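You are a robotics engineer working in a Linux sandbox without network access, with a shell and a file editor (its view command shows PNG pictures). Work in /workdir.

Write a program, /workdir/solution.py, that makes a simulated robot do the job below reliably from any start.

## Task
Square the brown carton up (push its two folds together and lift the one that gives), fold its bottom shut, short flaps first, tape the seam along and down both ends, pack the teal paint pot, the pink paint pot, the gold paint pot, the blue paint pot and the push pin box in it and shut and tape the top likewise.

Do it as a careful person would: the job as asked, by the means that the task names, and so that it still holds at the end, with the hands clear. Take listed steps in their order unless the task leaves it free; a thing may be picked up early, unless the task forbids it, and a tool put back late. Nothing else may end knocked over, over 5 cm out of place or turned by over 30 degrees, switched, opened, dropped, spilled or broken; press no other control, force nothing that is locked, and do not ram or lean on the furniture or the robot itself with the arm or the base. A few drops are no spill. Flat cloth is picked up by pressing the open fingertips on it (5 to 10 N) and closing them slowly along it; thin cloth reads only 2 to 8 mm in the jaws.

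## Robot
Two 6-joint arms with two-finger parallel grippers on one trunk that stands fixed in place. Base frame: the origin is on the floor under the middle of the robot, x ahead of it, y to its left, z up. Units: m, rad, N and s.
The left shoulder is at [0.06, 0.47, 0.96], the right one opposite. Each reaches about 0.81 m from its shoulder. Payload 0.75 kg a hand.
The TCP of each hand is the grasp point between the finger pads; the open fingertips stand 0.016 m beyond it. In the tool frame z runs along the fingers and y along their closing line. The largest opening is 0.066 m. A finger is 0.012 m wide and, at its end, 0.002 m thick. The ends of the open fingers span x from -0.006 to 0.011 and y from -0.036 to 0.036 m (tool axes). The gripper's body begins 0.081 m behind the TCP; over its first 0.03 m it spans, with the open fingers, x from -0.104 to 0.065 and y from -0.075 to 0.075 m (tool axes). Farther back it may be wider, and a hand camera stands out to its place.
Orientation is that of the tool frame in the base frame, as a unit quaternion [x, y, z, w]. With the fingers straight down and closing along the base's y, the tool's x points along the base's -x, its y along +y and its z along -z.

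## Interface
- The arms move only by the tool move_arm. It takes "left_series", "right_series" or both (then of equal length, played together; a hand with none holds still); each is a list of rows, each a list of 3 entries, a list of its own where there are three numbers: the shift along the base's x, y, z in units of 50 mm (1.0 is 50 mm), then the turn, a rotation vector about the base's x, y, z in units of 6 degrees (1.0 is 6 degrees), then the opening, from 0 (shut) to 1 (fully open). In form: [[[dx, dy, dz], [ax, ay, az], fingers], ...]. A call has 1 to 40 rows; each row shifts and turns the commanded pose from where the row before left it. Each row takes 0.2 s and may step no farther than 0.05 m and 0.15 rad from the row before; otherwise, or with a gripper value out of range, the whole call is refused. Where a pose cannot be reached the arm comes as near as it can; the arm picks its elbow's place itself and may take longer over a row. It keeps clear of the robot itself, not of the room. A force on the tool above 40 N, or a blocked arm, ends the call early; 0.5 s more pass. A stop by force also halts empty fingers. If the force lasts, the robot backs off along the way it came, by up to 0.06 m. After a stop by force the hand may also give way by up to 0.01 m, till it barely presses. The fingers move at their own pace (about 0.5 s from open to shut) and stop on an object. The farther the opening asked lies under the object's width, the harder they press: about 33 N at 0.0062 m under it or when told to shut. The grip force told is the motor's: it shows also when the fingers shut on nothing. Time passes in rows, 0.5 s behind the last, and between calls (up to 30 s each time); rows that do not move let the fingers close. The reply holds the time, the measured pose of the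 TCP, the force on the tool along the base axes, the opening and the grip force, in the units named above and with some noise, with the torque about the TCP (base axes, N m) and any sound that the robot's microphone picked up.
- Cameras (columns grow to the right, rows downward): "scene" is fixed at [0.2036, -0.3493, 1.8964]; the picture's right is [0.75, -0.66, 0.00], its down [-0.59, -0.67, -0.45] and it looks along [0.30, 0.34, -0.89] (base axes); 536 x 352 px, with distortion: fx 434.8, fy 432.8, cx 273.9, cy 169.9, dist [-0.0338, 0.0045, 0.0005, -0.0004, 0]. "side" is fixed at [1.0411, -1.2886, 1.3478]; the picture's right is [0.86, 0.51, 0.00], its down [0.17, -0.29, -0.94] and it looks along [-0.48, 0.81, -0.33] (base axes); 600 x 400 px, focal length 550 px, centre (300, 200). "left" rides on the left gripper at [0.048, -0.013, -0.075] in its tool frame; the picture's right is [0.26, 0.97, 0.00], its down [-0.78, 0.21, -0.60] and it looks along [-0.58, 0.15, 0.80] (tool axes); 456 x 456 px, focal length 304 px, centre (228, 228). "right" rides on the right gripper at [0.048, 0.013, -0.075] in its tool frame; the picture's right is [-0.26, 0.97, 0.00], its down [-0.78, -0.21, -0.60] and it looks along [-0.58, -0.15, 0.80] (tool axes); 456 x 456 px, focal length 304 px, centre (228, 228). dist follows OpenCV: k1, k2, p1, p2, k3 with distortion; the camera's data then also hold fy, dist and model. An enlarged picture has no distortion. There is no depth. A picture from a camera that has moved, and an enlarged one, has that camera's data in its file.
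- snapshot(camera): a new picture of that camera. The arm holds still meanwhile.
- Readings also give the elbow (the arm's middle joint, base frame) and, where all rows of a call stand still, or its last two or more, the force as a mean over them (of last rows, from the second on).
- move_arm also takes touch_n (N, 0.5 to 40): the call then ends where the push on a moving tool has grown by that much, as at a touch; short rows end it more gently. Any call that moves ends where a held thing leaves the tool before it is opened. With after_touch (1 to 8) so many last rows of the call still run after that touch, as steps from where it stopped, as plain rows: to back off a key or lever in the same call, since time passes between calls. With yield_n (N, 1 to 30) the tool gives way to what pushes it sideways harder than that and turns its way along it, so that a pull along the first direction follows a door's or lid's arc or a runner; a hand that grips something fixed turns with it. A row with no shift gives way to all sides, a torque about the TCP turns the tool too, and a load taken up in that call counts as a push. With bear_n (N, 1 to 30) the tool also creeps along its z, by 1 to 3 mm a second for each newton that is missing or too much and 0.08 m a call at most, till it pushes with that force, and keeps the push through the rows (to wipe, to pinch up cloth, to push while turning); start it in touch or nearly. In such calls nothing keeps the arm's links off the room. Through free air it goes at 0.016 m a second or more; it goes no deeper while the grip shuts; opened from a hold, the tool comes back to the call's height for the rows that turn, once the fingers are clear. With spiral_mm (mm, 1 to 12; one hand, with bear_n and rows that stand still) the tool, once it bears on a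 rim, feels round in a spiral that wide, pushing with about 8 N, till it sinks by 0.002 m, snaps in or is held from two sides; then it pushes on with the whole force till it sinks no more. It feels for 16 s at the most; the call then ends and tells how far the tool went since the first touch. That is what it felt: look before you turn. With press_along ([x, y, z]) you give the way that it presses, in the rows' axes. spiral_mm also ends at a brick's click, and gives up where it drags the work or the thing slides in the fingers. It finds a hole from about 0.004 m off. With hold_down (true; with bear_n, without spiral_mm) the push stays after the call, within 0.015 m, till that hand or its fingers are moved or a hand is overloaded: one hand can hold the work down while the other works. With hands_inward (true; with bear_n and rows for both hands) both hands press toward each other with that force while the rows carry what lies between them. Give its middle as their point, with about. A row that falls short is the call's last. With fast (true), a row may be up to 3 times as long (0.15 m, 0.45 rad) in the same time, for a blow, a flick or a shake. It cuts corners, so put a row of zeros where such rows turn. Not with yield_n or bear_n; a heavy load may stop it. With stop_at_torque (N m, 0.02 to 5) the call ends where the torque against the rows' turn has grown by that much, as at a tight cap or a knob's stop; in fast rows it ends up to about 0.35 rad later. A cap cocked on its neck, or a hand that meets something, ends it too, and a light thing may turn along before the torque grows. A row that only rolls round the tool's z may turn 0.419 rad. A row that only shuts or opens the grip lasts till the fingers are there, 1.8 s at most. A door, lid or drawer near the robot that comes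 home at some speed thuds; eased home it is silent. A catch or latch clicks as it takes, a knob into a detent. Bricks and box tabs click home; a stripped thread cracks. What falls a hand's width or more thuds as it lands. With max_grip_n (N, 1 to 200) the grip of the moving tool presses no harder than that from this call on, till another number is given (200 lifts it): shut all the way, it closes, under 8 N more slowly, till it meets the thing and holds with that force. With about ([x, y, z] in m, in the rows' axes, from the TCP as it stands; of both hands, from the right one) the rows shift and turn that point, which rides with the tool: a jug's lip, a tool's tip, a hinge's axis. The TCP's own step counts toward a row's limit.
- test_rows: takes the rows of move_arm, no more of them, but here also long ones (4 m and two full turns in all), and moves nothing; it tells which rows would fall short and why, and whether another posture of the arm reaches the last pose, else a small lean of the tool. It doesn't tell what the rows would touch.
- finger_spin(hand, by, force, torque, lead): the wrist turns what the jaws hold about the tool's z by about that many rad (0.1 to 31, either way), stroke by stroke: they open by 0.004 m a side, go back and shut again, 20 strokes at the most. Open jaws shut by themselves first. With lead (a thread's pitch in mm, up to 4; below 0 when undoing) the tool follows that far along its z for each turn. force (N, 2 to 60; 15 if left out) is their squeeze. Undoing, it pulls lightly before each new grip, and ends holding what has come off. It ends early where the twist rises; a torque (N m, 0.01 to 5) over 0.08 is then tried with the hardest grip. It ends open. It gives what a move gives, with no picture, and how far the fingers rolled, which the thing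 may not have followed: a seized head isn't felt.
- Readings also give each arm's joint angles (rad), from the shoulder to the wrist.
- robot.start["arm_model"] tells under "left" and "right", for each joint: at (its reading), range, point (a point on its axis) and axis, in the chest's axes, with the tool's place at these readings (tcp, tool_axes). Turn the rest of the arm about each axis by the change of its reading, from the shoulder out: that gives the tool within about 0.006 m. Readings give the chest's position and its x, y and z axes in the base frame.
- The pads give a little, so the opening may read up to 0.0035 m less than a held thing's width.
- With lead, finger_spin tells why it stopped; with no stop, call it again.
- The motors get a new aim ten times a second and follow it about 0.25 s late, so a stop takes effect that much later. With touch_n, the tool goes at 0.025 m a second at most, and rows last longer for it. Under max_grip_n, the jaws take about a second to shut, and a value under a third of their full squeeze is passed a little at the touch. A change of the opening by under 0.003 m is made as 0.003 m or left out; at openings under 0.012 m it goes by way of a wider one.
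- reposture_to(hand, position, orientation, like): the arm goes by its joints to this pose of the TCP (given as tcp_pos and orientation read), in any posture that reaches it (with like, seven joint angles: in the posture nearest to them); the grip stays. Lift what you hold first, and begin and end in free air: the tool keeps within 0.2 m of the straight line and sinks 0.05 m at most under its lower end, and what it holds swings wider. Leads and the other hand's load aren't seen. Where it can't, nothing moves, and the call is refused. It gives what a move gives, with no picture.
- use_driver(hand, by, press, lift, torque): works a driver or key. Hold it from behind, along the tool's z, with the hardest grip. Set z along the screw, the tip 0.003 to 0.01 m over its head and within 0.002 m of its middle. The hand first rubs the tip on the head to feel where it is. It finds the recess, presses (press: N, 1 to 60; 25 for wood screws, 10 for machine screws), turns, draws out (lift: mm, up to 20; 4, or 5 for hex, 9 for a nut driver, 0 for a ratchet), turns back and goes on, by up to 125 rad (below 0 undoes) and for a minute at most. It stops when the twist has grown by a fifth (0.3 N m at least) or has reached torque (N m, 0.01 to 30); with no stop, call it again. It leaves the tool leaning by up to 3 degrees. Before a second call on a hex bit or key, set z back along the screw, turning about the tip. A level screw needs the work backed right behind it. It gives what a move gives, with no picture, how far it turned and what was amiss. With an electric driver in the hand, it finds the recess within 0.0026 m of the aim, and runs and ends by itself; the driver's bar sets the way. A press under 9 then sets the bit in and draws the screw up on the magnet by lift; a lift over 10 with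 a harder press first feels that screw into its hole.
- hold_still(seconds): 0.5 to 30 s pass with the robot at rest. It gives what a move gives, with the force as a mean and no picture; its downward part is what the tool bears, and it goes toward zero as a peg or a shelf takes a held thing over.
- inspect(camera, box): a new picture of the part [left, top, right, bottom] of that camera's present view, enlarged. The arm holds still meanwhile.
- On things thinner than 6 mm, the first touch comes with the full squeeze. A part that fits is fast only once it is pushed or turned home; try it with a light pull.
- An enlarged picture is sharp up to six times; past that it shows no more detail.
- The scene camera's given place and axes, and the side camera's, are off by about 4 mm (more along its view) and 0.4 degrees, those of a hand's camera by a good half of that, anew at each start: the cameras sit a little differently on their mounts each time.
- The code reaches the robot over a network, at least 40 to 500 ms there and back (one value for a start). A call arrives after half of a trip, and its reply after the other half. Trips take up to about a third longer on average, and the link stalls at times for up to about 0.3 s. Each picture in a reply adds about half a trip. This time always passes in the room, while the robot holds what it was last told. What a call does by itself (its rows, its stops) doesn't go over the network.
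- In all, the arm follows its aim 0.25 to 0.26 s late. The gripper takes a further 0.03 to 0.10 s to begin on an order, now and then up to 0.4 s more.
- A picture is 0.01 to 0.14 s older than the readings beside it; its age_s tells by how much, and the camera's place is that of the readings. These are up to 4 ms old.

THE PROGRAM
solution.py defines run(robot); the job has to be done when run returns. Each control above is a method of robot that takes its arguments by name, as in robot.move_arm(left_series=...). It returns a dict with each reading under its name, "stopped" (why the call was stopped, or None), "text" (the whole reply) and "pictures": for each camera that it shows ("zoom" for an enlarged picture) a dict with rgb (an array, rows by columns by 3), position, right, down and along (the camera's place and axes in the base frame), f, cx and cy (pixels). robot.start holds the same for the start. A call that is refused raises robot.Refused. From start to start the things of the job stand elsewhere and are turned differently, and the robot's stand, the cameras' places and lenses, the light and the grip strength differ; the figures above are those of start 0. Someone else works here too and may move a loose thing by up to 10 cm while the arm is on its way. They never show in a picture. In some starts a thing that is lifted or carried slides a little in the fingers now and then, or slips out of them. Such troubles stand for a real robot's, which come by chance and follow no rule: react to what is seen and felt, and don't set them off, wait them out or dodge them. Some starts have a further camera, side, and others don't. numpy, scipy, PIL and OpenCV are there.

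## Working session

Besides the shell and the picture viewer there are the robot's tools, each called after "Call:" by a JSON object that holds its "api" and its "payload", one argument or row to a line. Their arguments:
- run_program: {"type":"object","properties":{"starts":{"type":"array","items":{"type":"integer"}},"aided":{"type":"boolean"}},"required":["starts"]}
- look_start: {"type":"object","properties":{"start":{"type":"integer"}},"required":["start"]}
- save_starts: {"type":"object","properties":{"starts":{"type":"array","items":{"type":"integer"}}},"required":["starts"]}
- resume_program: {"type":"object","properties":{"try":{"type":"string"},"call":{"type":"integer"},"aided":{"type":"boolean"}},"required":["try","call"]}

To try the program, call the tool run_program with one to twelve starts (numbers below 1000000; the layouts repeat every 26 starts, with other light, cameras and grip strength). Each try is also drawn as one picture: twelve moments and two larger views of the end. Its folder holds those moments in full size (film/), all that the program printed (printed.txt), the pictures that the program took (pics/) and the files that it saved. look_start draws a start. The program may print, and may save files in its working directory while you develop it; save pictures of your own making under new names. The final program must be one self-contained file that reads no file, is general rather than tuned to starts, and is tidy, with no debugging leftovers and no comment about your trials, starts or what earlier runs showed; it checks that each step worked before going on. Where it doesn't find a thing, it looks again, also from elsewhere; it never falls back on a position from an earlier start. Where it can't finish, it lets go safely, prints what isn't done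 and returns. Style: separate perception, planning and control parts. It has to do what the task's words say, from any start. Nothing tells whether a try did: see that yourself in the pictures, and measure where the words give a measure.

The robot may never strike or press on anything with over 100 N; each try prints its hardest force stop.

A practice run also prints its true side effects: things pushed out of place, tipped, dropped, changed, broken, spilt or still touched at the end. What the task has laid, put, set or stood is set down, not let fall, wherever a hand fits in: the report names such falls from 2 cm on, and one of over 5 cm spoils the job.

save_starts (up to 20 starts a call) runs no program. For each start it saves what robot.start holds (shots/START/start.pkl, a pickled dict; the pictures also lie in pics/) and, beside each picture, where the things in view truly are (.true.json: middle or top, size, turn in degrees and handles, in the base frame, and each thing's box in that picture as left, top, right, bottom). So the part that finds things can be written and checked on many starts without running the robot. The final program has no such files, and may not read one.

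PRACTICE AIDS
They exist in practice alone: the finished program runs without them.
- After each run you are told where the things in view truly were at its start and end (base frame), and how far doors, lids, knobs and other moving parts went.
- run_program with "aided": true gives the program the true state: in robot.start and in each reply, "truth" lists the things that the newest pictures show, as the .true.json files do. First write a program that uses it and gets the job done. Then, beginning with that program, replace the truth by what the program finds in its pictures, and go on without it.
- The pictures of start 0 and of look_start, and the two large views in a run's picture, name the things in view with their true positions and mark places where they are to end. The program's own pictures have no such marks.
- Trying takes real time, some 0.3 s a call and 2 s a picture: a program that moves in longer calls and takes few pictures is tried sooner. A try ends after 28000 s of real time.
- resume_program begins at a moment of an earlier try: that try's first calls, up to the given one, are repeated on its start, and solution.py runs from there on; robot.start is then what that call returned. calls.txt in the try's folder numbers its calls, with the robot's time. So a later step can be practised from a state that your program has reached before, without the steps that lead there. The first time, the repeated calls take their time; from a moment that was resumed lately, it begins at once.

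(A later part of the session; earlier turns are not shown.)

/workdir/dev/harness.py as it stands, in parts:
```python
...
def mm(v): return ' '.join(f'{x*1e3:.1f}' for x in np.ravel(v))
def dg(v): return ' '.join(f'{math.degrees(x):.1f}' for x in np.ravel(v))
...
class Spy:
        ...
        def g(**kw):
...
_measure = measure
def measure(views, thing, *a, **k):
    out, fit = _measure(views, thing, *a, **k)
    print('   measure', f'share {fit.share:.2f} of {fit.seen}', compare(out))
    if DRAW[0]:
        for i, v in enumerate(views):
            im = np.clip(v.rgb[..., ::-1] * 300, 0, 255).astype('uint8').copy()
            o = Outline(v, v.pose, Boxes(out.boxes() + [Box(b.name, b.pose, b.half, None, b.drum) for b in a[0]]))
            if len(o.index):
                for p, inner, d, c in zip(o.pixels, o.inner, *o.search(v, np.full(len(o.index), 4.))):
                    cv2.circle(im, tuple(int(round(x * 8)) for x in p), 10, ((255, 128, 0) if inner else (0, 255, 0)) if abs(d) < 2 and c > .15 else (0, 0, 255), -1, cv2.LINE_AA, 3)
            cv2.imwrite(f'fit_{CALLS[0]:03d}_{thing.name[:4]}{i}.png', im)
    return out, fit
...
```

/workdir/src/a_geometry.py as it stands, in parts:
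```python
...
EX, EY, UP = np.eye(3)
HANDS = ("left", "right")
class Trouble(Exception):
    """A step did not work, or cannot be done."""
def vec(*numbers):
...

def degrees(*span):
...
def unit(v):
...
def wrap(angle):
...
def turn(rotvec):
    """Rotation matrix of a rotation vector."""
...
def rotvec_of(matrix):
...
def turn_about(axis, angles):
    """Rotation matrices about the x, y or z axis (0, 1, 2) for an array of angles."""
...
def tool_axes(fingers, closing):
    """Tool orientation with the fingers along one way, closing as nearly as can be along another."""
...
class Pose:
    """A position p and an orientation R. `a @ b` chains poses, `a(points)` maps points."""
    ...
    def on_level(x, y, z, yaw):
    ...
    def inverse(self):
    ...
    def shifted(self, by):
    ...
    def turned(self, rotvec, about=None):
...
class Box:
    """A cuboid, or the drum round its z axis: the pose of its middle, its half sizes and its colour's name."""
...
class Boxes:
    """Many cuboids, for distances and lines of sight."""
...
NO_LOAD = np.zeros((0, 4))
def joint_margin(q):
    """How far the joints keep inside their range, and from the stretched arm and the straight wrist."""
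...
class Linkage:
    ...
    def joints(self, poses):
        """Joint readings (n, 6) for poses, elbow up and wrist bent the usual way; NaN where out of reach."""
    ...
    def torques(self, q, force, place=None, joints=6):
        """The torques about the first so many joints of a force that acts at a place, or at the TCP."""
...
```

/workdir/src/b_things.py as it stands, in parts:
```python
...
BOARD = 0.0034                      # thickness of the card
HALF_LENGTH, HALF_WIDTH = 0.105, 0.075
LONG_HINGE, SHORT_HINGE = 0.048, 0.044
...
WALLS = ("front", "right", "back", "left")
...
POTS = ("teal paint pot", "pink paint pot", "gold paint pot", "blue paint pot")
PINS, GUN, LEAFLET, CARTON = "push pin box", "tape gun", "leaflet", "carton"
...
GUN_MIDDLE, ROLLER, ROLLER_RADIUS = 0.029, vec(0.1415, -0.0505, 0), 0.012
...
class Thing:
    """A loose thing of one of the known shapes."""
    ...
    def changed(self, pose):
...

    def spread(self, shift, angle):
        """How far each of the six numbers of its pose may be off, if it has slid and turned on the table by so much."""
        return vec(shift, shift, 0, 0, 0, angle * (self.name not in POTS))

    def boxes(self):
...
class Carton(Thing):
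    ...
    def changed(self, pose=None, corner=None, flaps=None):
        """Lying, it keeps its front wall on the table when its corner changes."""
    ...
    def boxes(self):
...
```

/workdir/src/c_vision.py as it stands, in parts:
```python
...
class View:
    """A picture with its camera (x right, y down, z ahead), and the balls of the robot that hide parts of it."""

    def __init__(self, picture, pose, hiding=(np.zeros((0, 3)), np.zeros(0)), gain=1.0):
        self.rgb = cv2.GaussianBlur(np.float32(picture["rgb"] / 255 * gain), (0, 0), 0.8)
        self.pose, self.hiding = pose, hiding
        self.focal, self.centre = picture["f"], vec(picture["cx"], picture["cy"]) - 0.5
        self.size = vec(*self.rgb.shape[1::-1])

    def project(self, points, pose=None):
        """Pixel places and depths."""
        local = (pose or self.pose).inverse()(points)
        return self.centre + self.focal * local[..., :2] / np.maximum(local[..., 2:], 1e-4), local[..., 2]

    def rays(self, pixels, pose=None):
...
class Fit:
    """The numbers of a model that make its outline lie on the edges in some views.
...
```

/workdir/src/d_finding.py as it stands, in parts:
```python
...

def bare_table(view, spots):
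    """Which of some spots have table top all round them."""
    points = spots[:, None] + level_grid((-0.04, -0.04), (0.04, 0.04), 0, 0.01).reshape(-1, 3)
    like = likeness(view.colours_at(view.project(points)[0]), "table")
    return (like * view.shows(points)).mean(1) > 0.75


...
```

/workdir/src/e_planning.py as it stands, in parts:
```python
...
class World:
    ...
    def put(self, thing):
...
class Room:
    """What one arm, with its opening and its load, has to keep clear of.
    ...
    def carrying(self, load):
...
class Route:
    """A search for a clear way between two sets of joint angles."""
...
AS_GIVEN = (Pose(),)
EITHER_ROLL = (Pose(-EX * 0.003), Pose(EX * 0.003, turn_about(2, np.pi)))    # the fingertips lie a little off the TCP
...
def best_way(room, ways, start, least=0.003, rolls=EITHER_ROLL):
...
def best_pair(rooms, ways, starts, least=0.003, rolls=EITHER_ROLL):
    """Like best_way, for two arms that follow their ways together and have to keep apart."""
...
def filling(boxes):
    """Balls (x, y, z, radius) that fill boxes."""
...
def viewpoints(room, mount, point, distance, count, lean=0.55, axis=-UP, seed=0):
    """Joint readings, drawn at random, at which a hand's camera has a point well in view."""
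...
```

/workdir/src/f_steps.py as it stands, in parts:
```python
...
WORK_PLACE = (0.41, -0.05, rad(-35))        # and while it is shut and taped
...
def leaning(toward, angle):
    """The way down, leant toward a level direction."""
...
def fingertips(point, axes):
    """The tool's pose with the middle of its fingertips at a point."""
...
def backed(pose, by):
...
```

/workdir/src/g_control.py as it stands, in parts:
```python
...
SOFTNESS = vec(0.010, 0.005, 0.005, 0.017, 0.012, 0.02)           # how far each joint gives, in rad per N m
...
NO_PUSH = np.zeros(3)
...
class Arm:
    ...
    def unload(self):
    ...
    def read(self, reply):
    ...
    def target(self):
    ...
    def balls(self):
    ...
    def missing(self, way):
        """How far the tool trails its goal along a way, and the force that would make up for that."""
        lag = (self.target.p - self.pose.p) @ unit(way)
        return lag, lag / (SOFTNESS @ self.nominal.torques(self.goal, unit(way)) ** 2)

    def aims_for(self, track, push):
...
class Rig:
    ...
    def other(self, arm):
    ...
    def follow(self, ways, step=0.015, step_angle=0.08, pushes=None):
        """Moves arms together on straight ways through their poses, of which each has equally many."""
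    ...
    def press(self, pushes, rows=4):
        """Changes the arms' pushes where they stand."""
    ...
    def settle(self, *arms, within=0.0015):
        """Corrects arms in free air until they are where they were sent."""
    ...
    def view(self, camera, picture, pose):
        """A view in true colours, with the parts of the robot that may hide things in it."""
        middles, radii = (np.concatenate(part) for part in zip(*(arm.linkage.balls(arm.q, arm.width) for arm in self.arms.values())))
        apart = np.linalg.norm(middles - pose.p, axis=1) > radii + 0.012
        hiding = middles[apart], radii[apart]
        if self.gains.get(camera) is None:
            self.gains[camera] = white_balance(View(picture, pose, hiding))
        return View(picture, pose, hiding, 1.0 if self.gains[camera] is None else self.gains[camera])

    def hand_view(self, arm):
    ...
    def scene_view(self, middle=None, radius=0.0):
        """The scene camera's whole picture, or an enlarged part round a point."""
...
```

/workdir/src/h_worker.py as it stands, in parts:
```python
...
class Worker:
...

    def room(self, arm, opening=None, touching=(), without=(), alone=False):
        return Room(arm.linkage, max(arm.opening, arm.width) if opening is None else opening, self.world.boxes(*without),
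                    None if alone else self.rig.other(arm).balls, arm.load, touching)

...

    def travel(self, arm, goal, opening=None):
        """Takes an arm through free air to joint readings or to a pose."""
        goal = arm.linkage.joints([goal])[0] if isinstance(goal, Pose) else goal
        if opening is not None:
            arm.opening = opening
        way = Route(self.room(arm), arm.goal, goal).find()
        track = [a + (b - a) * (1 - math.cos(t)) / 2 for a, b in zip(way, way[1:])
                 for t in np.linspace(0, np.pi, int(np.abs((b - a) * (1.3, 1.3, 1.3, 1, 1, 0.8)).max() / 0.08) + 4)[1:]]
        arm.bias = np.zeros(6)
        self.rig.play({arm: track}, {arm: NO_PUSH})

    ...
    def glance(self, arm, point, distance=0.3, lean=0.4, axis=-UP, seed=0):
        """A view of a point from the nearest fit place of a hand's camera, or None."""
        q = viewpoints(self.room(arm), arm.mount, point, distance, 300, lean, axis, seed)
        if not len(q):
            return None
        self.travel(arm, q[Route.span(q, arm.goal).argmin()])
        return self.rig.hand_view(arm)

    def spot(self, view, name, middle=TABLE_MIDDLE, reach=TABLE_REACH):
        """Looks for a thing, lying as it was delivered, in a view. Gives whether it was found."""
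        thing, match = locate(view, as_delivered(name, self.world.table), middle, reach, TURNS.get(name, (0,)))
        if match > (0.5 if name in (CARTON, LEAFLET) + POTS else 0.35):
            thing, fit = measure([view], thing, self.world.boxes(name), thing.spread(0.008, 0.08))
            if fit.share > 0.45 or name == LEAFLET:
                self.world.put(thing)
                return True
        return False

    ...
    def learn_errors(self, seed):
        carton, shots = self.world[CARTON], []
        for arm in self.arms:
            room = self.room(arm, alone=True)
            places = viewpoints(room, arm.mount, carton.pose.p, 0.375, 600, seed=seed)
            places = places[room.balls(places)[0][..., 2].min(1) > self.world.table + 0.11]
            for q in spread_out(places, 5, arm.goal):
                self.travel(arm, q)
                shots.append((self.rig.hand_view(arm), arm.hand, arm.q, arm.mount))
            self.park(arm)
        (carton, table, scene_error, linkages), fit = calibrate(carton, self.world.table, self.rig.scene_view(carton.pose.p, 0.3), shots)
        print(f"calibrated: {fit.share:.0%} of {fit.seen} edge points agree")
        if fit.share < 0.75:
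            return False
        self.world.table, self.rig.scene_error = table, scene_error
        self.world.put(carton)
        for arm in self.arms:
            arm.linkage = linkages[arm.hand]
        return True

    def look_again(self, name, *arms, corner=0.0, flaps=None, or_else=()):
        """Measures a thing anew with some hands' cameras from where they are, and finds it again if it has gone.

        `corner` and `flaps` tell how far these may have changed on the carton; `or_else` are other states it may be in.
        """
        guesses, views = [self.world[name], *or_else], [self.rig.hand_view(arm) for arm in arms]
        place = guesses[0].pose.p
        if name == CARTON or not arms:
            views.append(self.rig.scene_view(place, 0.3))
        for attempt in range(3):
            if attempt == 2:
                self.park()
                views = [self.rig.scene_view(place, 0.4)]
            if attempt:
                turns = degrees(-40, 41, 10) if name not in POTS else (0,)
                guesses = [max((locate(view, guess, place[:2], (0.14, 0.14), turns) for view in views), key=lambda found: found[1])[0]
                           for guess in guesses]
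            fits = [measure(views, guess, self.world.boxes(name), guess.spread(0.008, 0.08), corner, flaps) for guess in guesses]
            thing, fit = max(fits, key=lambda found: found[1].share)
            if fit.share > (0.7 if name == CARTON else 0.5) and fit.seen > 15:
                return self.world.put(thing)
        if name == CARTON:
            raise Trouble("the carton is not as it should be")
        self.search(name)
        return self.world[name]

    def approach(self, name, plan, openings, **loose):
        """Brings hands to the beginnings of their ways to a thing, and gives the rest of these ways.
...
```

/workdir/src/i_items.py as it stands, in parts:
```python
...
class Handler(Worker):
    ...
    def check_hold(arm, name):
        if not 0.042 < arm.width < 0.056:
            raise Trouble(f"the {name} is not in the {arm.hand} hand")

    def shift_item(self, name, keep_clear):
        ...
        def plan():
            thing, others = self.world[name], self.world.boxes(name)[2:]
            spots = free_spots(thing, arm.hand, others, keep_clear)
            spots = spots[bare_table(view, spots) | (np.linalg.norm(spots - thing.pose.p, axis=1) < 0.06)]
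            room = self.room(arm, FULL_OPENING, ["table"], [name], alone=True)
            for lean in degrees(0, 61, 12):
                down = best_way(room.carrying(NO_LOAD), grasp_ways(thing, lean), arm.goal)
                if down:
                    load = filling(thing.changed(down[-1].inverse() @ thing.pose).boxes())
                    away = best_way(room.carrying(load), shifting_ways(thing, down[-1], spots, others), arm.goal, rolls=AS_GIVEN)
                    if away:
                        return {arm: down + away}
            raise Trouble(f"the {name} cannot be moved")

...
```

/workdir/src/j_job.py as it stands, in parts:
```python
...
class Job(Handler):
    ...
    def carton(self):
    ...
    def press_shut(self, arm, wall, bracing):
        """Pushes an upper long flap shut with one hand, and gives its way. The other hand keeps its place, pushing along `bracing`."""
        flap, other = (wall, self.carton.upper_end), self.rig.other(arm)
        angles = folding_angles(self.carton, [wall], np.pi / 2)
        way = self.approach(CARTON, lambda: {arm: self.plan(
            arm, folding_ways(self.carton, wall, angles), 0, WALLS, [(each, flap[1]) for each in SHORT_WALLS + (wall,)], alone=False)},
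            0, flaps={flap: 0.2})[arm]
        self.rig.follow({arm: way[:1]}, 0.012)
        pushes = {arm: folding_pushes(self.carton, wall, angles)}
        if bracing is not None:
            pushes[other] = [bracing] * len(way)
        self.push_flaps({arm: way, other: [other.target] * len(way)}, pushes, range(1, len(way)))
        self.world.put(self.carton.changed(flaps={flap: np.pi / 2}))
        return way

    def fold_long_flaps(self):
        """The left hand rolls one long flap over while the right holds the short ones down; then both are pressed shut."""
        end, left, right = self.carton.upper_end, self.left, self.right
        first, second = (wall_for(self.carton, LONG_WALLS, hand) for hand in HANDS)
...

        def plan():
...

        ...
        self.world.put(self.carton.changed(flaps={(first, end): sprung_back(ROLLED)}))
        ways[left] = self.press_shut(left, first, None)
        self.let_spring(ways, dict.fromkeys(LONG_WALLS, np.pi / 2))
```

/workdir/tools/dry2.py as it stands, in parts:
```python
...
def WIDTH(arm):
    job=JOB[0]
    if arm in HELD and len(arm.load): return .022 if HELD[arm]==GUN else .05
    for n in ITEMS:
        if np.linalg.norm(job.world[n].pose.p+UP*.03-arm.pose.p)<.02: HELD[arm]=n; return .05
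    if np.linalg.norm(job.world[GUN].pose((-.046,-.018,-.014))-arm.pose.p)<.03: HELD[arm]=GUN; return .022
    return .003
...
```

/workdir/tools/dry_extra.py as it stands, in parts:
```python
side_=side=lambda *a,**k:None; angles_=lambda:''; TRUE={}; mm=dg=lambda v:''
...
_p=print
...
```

View /workdir/view/m.png

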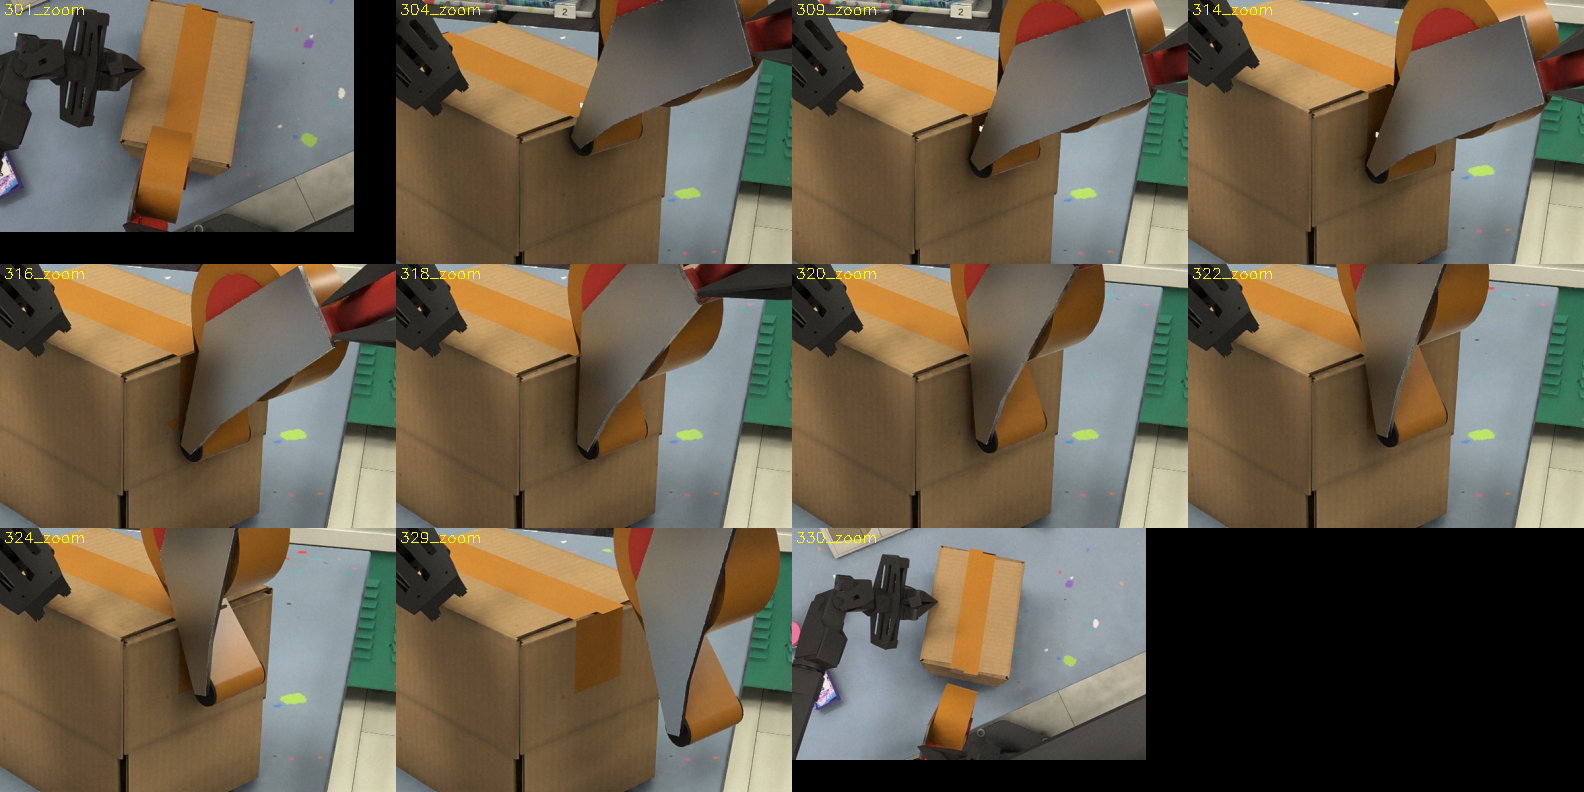

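```bash
cd /workdir; python3 - <<'EOF'
p='src/b_things.py'; s=open(p).read()
s=s.replace('''    def spread(self, shift, angle):
        """How far each of the six numbers of its pose may be off, if it has slid and turned on the table by so much."""
        return vec(shift, shift, 0, 0, 0, angle * (self.name not in POTS))
''','''    def slips(self, shift, angle):
        """The ways, as rows of six numbers, in which its pose may be off if it has slid and turned on the table."""
        return np.diag([shift, shift, 0, 0, 0, angle])[[0, 1] if self.name in POTS else [0, 1, 5]]

    def slips_in(self, tool, shift, angle):
        """The like for a thing between the fingers."""
        shifts = [np.r_[axis * by, 0, 0, 0] for axis, by in zip(tool.R.T, (shift, 0.002, shift))]
        return np.array(shifts + [np.r_[np.cross(axis, self.pose.p - tool.p), axis] * by for axis, by in zip(tool.R.T, (0.03, angle, 0.03))])
''')
open(p,'w').write(s)

p='src/d_finding.py'; s=open(p).read()
a=s.index('def measure'); b=s.index('def bare_table')
s=s[:a]+'''def measure(views, thing, around, slips, corner=0.0, flaps=None):
    """Fits a thing to pictures. The last three tell how far its pose, its corner and some of its flaps may be off.

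    Gives the thing and its Fit. The boxes `around` may hide parts of it.
    """
    flaps = flaps or {}
    plain = [Box(box.name, box.pose, box.half, None, box.drum) for box in around]
    parts = [np.ones(len(slips)), [corner] * (corner > 0), list(flaps.values())] + [[view.wobble] * 3 * (view.wobble > 0) for view in views]

    def varied(x):
        shares, bend, folds, *turns = np.split(x, np.cumsum([len(part) for part in parts])[:-1])
        pose = thing.pose.moved(shares @ slips)
        cameras = [view.pose.turned(by) if len(by) else view.pose for view, by in zip(views, turns)]
        if thing.name != CARTON:
            return thing.changed(pose), cameras
        return thing.changed(pose, thing.corner + bend.sum(), {flap: thing.flaps[flap] + by for flap, by in zip(flaps, folds)}), cameras

    def model(x):
        moved, cameras = varied(x)
        return Boxes(moved.boxes() + plain), cameras

    spread = np.concatenate(parts)
    fit = Fit(views, model, np.zeros(len(spread)), spread)
    return varied(fit.x)[0], fit


'''+s[b:]
open(p,'w').write(s)

p='src/c_vision.py'; s=open(p).read()
s=s.replace('''    """A picture with its camera (x right, y down, z ahead), and the balls of the robot that hide parts of it."""

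    def __init__(self, picture, pose, hiding=(np.zeros((0, 3)), np.zeros(0)), gain=1.0):''','''    """A picture with its camera (x right, y down, z ahead), and the balls of the robot that hide parts of it.

    `wobble` tells how far the camera may be turned from the pose that is given.
    """

    def __init__(self, picture, pose, hiding=(np.zeros((0, 3)), np.zeros(0)), gain=1.0, wobble=0.0):''')
s=s.replace("self.pose, self.hiding = pose, hiding","self.pose, self.hiding, self.wobble = pose, hiding, wobble")
open(p,'w').write(s)

p='src/g_control.py'; s=open(p).read()
s=s.replace("1.0 if self.gains[camera] is None else self.gains[camera])","1.0 if self.gains[camera] is None else self.gains[camera], 0.004 * (camera in HANDS))")
s=s.replace('''        """How far the tool trails its goal along a way, and the force that would make up for that."""
        lag = (self.target.p - self.pose.p) @ unit(way)
        return lag, lag / (SOFTNESS @ self.nominal.torques(self.goal, unit(way)) ** 2)
''','''        """How far the point of contact trails its goal along a way, and the force that would make up for that."""
        lag = (self.target(self.contact) - self.pose(self.contact)) @ unit(way)
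        return lag, lag / (SOFTNESS @ self.linkage.torques(self.goal, unit(way), self.target(self.contact)) ** 2)
''')
open(p,'w').write(s)

p='src/h_worker.py'; s=open(p).read()
s=s.replace("thing.spread(0.008, 0.08)","thing.slips(0.008, 0.08)").replace("guess.spread(0.008, 0.08)","guess.slips(0.008, 0.08)")
a=s.index('    def room'); b=s.index('    def travel')
s=s[:a]+'''    def room(self, arm, opening=None, touching=(), without=(), beside=None):
        """What an arm has to keep clear of; `beside` are the balls of the other arm, unless that is to be left out."""
        return Room(arm.linkage, max(arm.opening, arm.width) if opening is None else opening,
                    self.world.boxes(*without), beside, arm.load, touching)

    def plan(self, arm, ways, opening=None, touching=(), without=(), beside=None, least=0.003, rolls=EITHER_ROLL):
        """The best of some ways for an arm."""
        way = best_way(self.room(arm, opening, touching, without, beside), ways, arm.goal, least, rolls)
        if way is None:
            raise Trouble(f"the {arm.hand} hand has no way to go")
        return way

    def plan_both(self, ways, openings, touching=(), without=(), rolls=EITHER_ROLL):
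        """The best ways for the two arms to follow together; `ways(hand)` gives those to choose from."""
        rooms = [self.room(arm, opening, touching, without) for arm, opening in zip(self.arms, np.broadcast_to(openings, 2))]
        pair = best_pair(rooms, [ways(hand) for hand in HANDS], [arm.goal for arm in self.arms], rolls=rolls)
        if pair is None:
            raise Trouble("the two hands have no ways to go together")
        return dict(zip(self.arms, pair))

'''+s[b:]
s=s.replace("Route(self.room(arm), arm.goal, goal)","Route(self.room(arm, beside=self.rig.other(arm).balls), arm.goal, goal)")
s=s.replace("viewpoints(self.room(arm), arm.mount","viewpoints(self.room(arm, beside=self.rig.other(arm).balls), arm.mount")
s=s.replace("self.room(arm, alone=True)","self.room(arm)")
open(p,'w').write(s)
p='src/i_items.py'; s=open(p).read()
s=s.replace(", [name], alone=True)",", [name])")
open(p,'w').write(s)
p='src/j_job.py'; s=open(p).read()
s=s.replace("alone=False)","other.balls)")
s=s.replace('''        ways[left] = self.press_shut(left, first, None)
''','''        ways[left] = self.press_shut(left, first, None)
        self.rig.press({arm: -UP * 10 for arm in ways}, 8)
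''')
s+='''
    # Taping

    def take_gun(self):
        """Grips the gun's handle lightly, so that the gun swings nose down as it is raised, and then firmly."""
        arm = self.right
        way = self.approach(GUN, lambda: {arm: self.plan(
            arm, raising_gun_ways(self.world[GUN]), GUN_OPENING, ["table"], [GUN], rolls=AS_GIVEN)}, GUN_OPENING)[arm]
        self.rig.follow({arm: way[:1]}, 0.012)
        self.rig.press({arm: -UP * 3})
        self.rig.grip({arm: 0}, 10)
        self.check_hold(arm, GUN)
        self.rig.follow({arm: way[1:-1]}, 0.012, pushes={arm: UP * 2})
        self.rig.grip({arm: 0})
        self.gun_place = self.world.things.pop(GUN).pose
        self.hold_gun(way[-2].inverse() @ on_its_nose(self.gun_place, GUN_TILT))
        self.rig.follow({arm: way[-1:]}, 0.012, pushes={arm: NO_PUSH})
        self.look_at_gun()

    def hold_gun(self, hold):
        arm, self.hold = self.right, hold
        arm.load, arm.weight, arm.centre, arm.contact = filling(Thing(GUN, hold).boxes()), GUN_WEIGHT, hold(GUN_CENTRE), hold(ROLLER)

    def look_at_gun(self, *arms):
        """Measures how the gun lies in the right hand."""
        arm = self.right
        self.check_hold(arm, GUN)
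        gun = Thing(GUN, arm.pose @ self.hold)
        views = [self.rig.hand_view(each) for each in (arm, *arms)] + [self.rig.scene_view(gun.pose.p, 0.22)]
        gun, fit = measure(views, gun, self.world.boxes(), gun.slips_in(arm.pose, 0.008, 0.1))
        if fit.share < 0.4:
            raise Trouble("the gun does not lie in the hand as it should")
        self.hold_gun(arm.pose.inverse() @ gun.pose)

    def return_gun(self):
        """Sets the gun's nose down where it lay and lets it swing flat."""
        arm = self.right
        way = best_way(self.room(arm, touching=["table"]).carrying(NO_LOAD), lowering_gun_ways(self.gun_place, self.hold), arm.goal, rolls=AS_GIVEN)
        if way is None:
            raise Trouble("the gun cannot be put back")
        self.travel(arm, way[0])
        self.rig.follow({arm: way[1:2]}, 0.008)
        self.check_hold(arm, GUN)
        arm.unload()
        self.rig.grip({arm: 0}, 10)
        self.rig.follow({arm: way[2:-1]}, 0.012)
        self.rig.grip({arm: GUN_OPENING})
        self.rig.follow({arm: way[-1:]})
        self.world.put(Thing(GUN, self.gun_place))
        self.look_again(GUN, arm)

    def gun_balls(self, seam, places):
        """The balls that the right arm and the gun fill at some places of the seam."""
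        q = self.right.linkage.joints([seam.gun_at(place) @ self.hold.inverse() for place in places])
        if not joint_margin(q).min() > 0:
            raise Trouble("the gun cannot be led along the seam")
        middles, radii = self.right.linkage.balls(q, self.right.width, self.right.load)
        return middles.reshape(-1, 3), np.tile(radii, len(q))

    def roll_tape(self, seam, until):
        """Presses the roller on, step by step from where it is found to be, and draws it as far as a place of the seam."""
        arm, across = self.right, seam.frame.R[:, 1]
        pull, aside = 2.0, arm.push @ across
        for _ in range(60):
            place = seam.nearest(arm.pose(arm.contact))
            print("tape", mm(place), mm(seam.frame.inverse()(arm.pose(arm.contact))), round(pull, 1), round(aside, 1), mm(arm.width), gun_true_(self, seam))
            if place > until - 0.003:
                return
            self.check_hold(arm, GUN)
            ahead = min(place + (0.007 if seam.is_near_edge(place) else 0.016), until + 0.003)
            _, outward, onward = seam.at((place + ahead) / 2)
            self.rig.follow({arm: [seam.gun_at(ahead) @ self.hold.inverse()]}, 0.008,
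                            pushes={arm: onward * pull + across * aside - outward * ROLLER_PRESS})
            pull = np.clip(pull + 0.5 * arm.missing(onward)[1], -3, 10)
            aside = np.clip(aside + 0.6 * arm.missing(across)[1], -4, 4)
        raise Trouble("the gun sticks")

    def tape_stroke(self):
        """Holds the flaps shut with the left hand and draws the tape up the far end, along the seam and down the near end."""
        left, right, end = self.left, self.right, self.carton.upper_end
        flaps = [(wall, end) for wall in WALLS]
        seam = Seam(self.carton)
        self.travel(right, seam.gun_at(Seam.START, 0.045).shifted(UP * 0.02) @ self.hold.inverse())
        astride = self.approach(CARTON, lambda: {left: self.plan(
            left, astride_ways(Seam(self.carton)), FULL_OPENING, WALLS, flaps, self.gun_balls(Seam(self.carton), (Seam.START, -0.12, Seam.CAUGHT)))},
            FULL_OPENING, flaps=dict.fromkeys(flaps, 0.1))[left]
        self.rig.follow({left: astride}, 0.008, pushes={left: -UP * 8})
        self.rig.press({left: -UP * HOLD_DOWN})
        self.world.put(self.carton.changed(flaps=dict.fromkeys(flaps, np.pi / 2)))
        seam = Seam(self.look_again(CARTON, left, corner=0.02))
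        self.look_at_gun()
        self.rig.follow({right: [seam.gun_at(Seam.START, 0.012) @ self.hold.inverse()]}, 0.01)
        self.rig.settle(right)
        self.rig.sounds.clear()
        self.rig.follow({right: [seam.gun_at(Seam.START) @ self.hold.inverse()]}, 0.002, pushes={right: -seam.frame.R[:, 0] * ROLLER_PRESS})
        side_(self, self.carton.pose.p + UP * .05, .2)
        self.roll_tape(seam, Seam.CAUGHT)
        side_(self, self.carton.pose.p + UP * .05, .2)

        self.rig.press({left: NO_PUSH})
        self.rig.follow({left: [backed(left.target, 0.04)]})
        way = self.plan(left, side_hold_ways(seam), 0, WALLS, flaps, self.gun_balls(seam, np.linspace(Seam.CAUGHT, Seam.END, 8)))
        self.travel(left, way[0], 0)
        self.rig.follow({left: way[1:]}, 0.008)
        self.rig.press({left: -UP * HOLD_DOWN})
        seam = Seam(self.look_again(CARTON, left))
        self.roll_tape(seam, Seam.END)
        side_(self, self.carton.pose.p + UP * .05, .2)
        for pitch in degrees(-55, -19, 7):
            self.rig.follow({right: [seam.gun_at(Seam.END, 0, pitch) @ self.hold.inverse()]}, 0.008, pushes={right: seam.frame.R[:, 0] * ROLLER_PRESS})
            print("cut", dg(pitch), mm(seam.frame.inverse()(right.pose(right.contact))), gun_true_(self, seam))
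            if any("snap" in sound for sound in self.rig.sounds):
                break
        self.rig.press({right: NO_PUSH})
        away = seam.gun_at(Seam.END, 0.03, pitch) @ self.hold.inverse()
        self.rig.follow({right: [away, away.shifted(UP * 0.09)]}, 0.01)
        self.rig.press({left: NO_PUSH})
        self.rig.follow({left: way[:1]})
        side_(self, self.carton.pose.p + UP * .05, .2)
'''
open(p,'w').write(s)

p='src/i_items.py'; s=open(p).read()
s=s.replace('''        if not 0.042 < arm.width < 0.056:''','''        if not (0.016 < arm.width < 0.028 if name == GUN else 0.042 < arm.width < 0.056):''')
open(p,'w').write(s)

p='src/f_steps.py'; s=open(p).read()
s+='''

GUN_GRIP, GUN_NOSE, GUN_CENTRE = vec(-0.046, -0.018, -0.014), vec(0.148, -0.018, -GUN_MIDDLE), vec(0.025, -0.01, 0)
GUN_TILT, GUN_OPENING, GUN_WEIGHT = rad(42), 0.054, 4.0
ROLLER_PRESS, HOLD_DOWN = 9.0, 17.0


def on_its_nose(pose, angle):
    """The pose of the lying gun with its handle raised."""
    return pose.turned(pose.R[:, 1] * angle, pose(GUN_NOSE))


def raising_gun_ways(gun):
    """Ways to take the gun's handle from above and to raise it in an arc, the hand keeping its orientation."""
    for lean, pitch, yaw in itertools.product((0, 2, -2, 4, -4, 7, -7), (0, 6), (0, 4, -4)):
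        axes = gun.pose.R @ turn(np.radians((lean, pitch, yaw))) @ np.diag([1, -1, -1])
        arc = [Pose(on_its_nose(gun.pose, angle)(GUN_GRIP), axes) for angle in np.linspace(0, GUN_TILT + rad(pitch), 8)]
        yield abs(lean) / 10 + pitch / 15 + abs(yaw) / 8, [arc[0].shifted(UP * 0.11)] + arc + [arc[-1].shifted(UP * 0.06)]


def lowering_gun_ways(place, hold):
    """The other way round, for the gun as it lies in the hand."""
    tool = hold.inverse()
    tilt, grip = math.asin(tool.R[0, 2]), vec(*tool.p[:2], max(tool.p[2], GUN_GRIP[2]))
    for yaw, pitch in itertools.product((0, 3, -3, 6, -6, 10, -10, 15, -15), (0, 6)):
        lying, angle = place.turned(UP * rad(yaw)), tilt + rad(pitch)
        landing = on_its_nose(lying, angle) @ tool
        arc = [Pose(on_its_nose(lying, part)(grip), landing.R) for part in np.linspace(angle, 0, 8)[1:]]
        yield abs(yaw) / 15 + pitch / 15, [landing.shifted(UP * 0.07), landing] + arc + [arc[-1].shifted(UP * 0.11)]


class Seam:
    """The roller's way over the shut carton. A place on it is the length rolled from the middle toward the near end."""

    FLAT = HALF_LENGTH + BOARD
    BEND = ROLLER_RADIUS * np.pi / 2
    START, CAUGHT, END = -(FLAT + BEND + 0.05), -0.05, FLAT + BEND + 0.06

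    def __init__(self, carton):
        yaw = WORK_PLACE[2] + wrap(2 * (carton.pose.yaw - WORK_PLACE[2])) / 2
        self.frame = Pose.on_level(*carton.pose.p + UP * (LONG_HINGE + BOARD / 2), yaw)

    def at(self, place):
        """The roller's middle, the way out of the carton and the way onward."""
        far, beyond = -np.sign(place), abs(place) - self.FLAT
        angle = far * np.clip(beyond / ROLLER_RADIUS, 0, np.pi / 2)
        outward, onward = vec(math.sin(angle), 0, math.cos(angle)), vec(-math.cos(angle), 0, math.sin(angle))
        touch = vec(far * min(abs(place), self.FLAT), 0, -max(beyond - self.BEND, 0))
        return self.frame(touch + outward * ROLLER_RADIUS), self.frame.R @ outward, self.frame.R @ onward

    def nearest(self, point):
        x, _, z = self.frame.inverse()(point)
        beyond = abs(x) - self.FLAT
        if z < min(beyond, 0):
            return -np.sign(x) * (self.FLAT + self.BEND - z)
        return -x if beyond < 0 else -np.sign(x) * (self.FLAT + ROLLER_RADIUS * math.atan2(beyond, z))

    def is_near_edge(self, place):
        return self.FLAT - 0.016 < abs(place) < self.FLAT + self.BEND + 0.012

    def gun_at(self, place, off=0.0, pitch=None):
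        """The gun's pose, so far off the carton. It hangs nose down at first and trails its roller more and more."""
        if pitch is None:
            pitch = rad(np.interp(place, (-0.12, -0.04, 0.05, 0.1, 0.12), (0, -4, -29, -52, -62)))
        middle, outward, _ = self.at(place)
        axes = self.frame.R @ turn_about(1, pitch) @ np.array([(0, 1, 0), (0, 0, -1), (-1, 0, 0)])
        return Pose(middle + outward * off - axes @ ROLLER, axes)


def astride_ways(seam):
    """Ways for the open fingers to press both long flaps shut near the near end."""
    along, across, _ = seam.frame.R.T
    for lean, spot in itertools.product((25, 32, 18), (0.055, 0.065, 0.075)):
        down = fingertips(seam.frame((-spot, 0, 0)), tool_axes(leaning(along, rad(lean)), across))
        yield abs(lean - 25) / 40 + spot * 15, [down.shifted(UP * 0.075), down]


def side_hold_ways(seam):
    """Ways for the shut fingers to hold the carton down beside the tape."""
    along, across, _ = seam.frame.R.T
    for lean, skew, roll in itertools.product((40, 48, 32), (25, 0, 45), degrees(0, 180, 30)):
        toward = along * math.sin(rad(skew)) - across * math.cos(rad(skew))
        down = fingertips(seam.frame((0, 0.06, 0.002)), tool_axes(leaning(toward, rad(lean)), along) @ turn_about(2, roll))
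        yield abs(lean - 40) / 40 + abs(skew - 25) / 80, [down.shifted(UP * 0.05), down]
'''
open(p,'w').write(s)
EOF
cat >> dev/harness.py <<'EOF'
def gun_truth(G0):
    from scipy.optimize import least_squares
    t = TRUE['red tape gun']; c = vec(*t['centre']); hd = vec(*t['handles'][0]) - c
    def res(v):
        G = turn(v) @ G0
        return np.r_[(G @ [-.0931, -.0176, 0] - hd) / .0006, (math.degrees(math.acos(np.clip(G[2, 2], -1, 1))) - t['tilt']) / .4, wrap(math.atan2(G[1, 0], G[0, 0]) - rad(t['yaw'])) * math.hypot(G[0, 0], G[1, 0]) / .006, v * .5]
    return Pose(c, turn(least_squares(res, np.zeros(3)).x) @ G0)
def gun_true_(job, seam=None):
    if not TRUE.get('red tape gun', {}).get('fresh'): return ''
    est = job.right.pose @ job.hold; g = gun_truth(est.R); h = g.inverse() @ job.right.pose
    out = f'| hold {mm(h.p)} rot {dg(rotvec_of(h.R @ np.diag([1., -1, -1])))}'
    if seam: out = f'| TRUE roller {mm(seam.frame.inverse()(g(ROLLER)))} psi {dg(math.atan2(-g.R[:, 0] @ seam.frame.R[:, 0], -g.R[2, 0]))} ' + out + ' ' + str(TRUE.get('brown carton', {}).get('centre'))
    return out
EOF
cat >> tools/dry_extra.py <<'EOF'
gun_true_=lambda *a:''
Job.look_at_gun=lambda s,*a:None
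def print(*a):
    if a and not isinstance(a[0],int) and a[0] not in ('tape','cut') and a[-1] is not None: _p(*a)
def both(job): job.take_gun(); job.tape_stroke(); job.return_gun()
Job.both=both
EOF
sed -i 's/    if arm in HELD and len(arm.load): return/    if arm in HELD and (len(arm.load) or HELD[arm]==GUN and arm.width==.022): return/; s/    if np.linalg.norm(job.world\[GUN\].pose/    if GUN in job.world.things and np.linalg.norm(job.world[GUN].pose/' tools/dry2.py
OMP_NUM_THREADS=1 python3 tools/dry2.py 4,8 _make_room '_at(WORK_PLACE)' '_flaps(left=88,right=88,front=52,back=52)' take_gun tape_stroke return_gun _park _upright '_flaps(left=88,right=88,front=52,back=52)' take_gun tape_stroke return_gun
```

```text
 4 | take_gun 0s calls 8 mr 0.00 | tape_stro 1s calls 53 mr 0.01 ml 0.41 | return_gu 1s calls 6 mr 0.00 | take_gun 0s calls 8 mr 0.00 | tape_stro 1s calls 53 mr 0.01 ml 0.39 r:deck 6 | return_gu 0s calls 6 mr 0.00
 8 | take_gun 0s calls 8 mr 0.03 | tape_stro 0s calls 53 mr 0.04 ml 0.32 | return_gu 0s calls 6 mr 0.20 | take_gun 0s calls 8 mr 0.03 | tape_stro 0s calls 53 mr 0.04 ml 0.38 | return_gu 0s calls 6 mr 0.20
```

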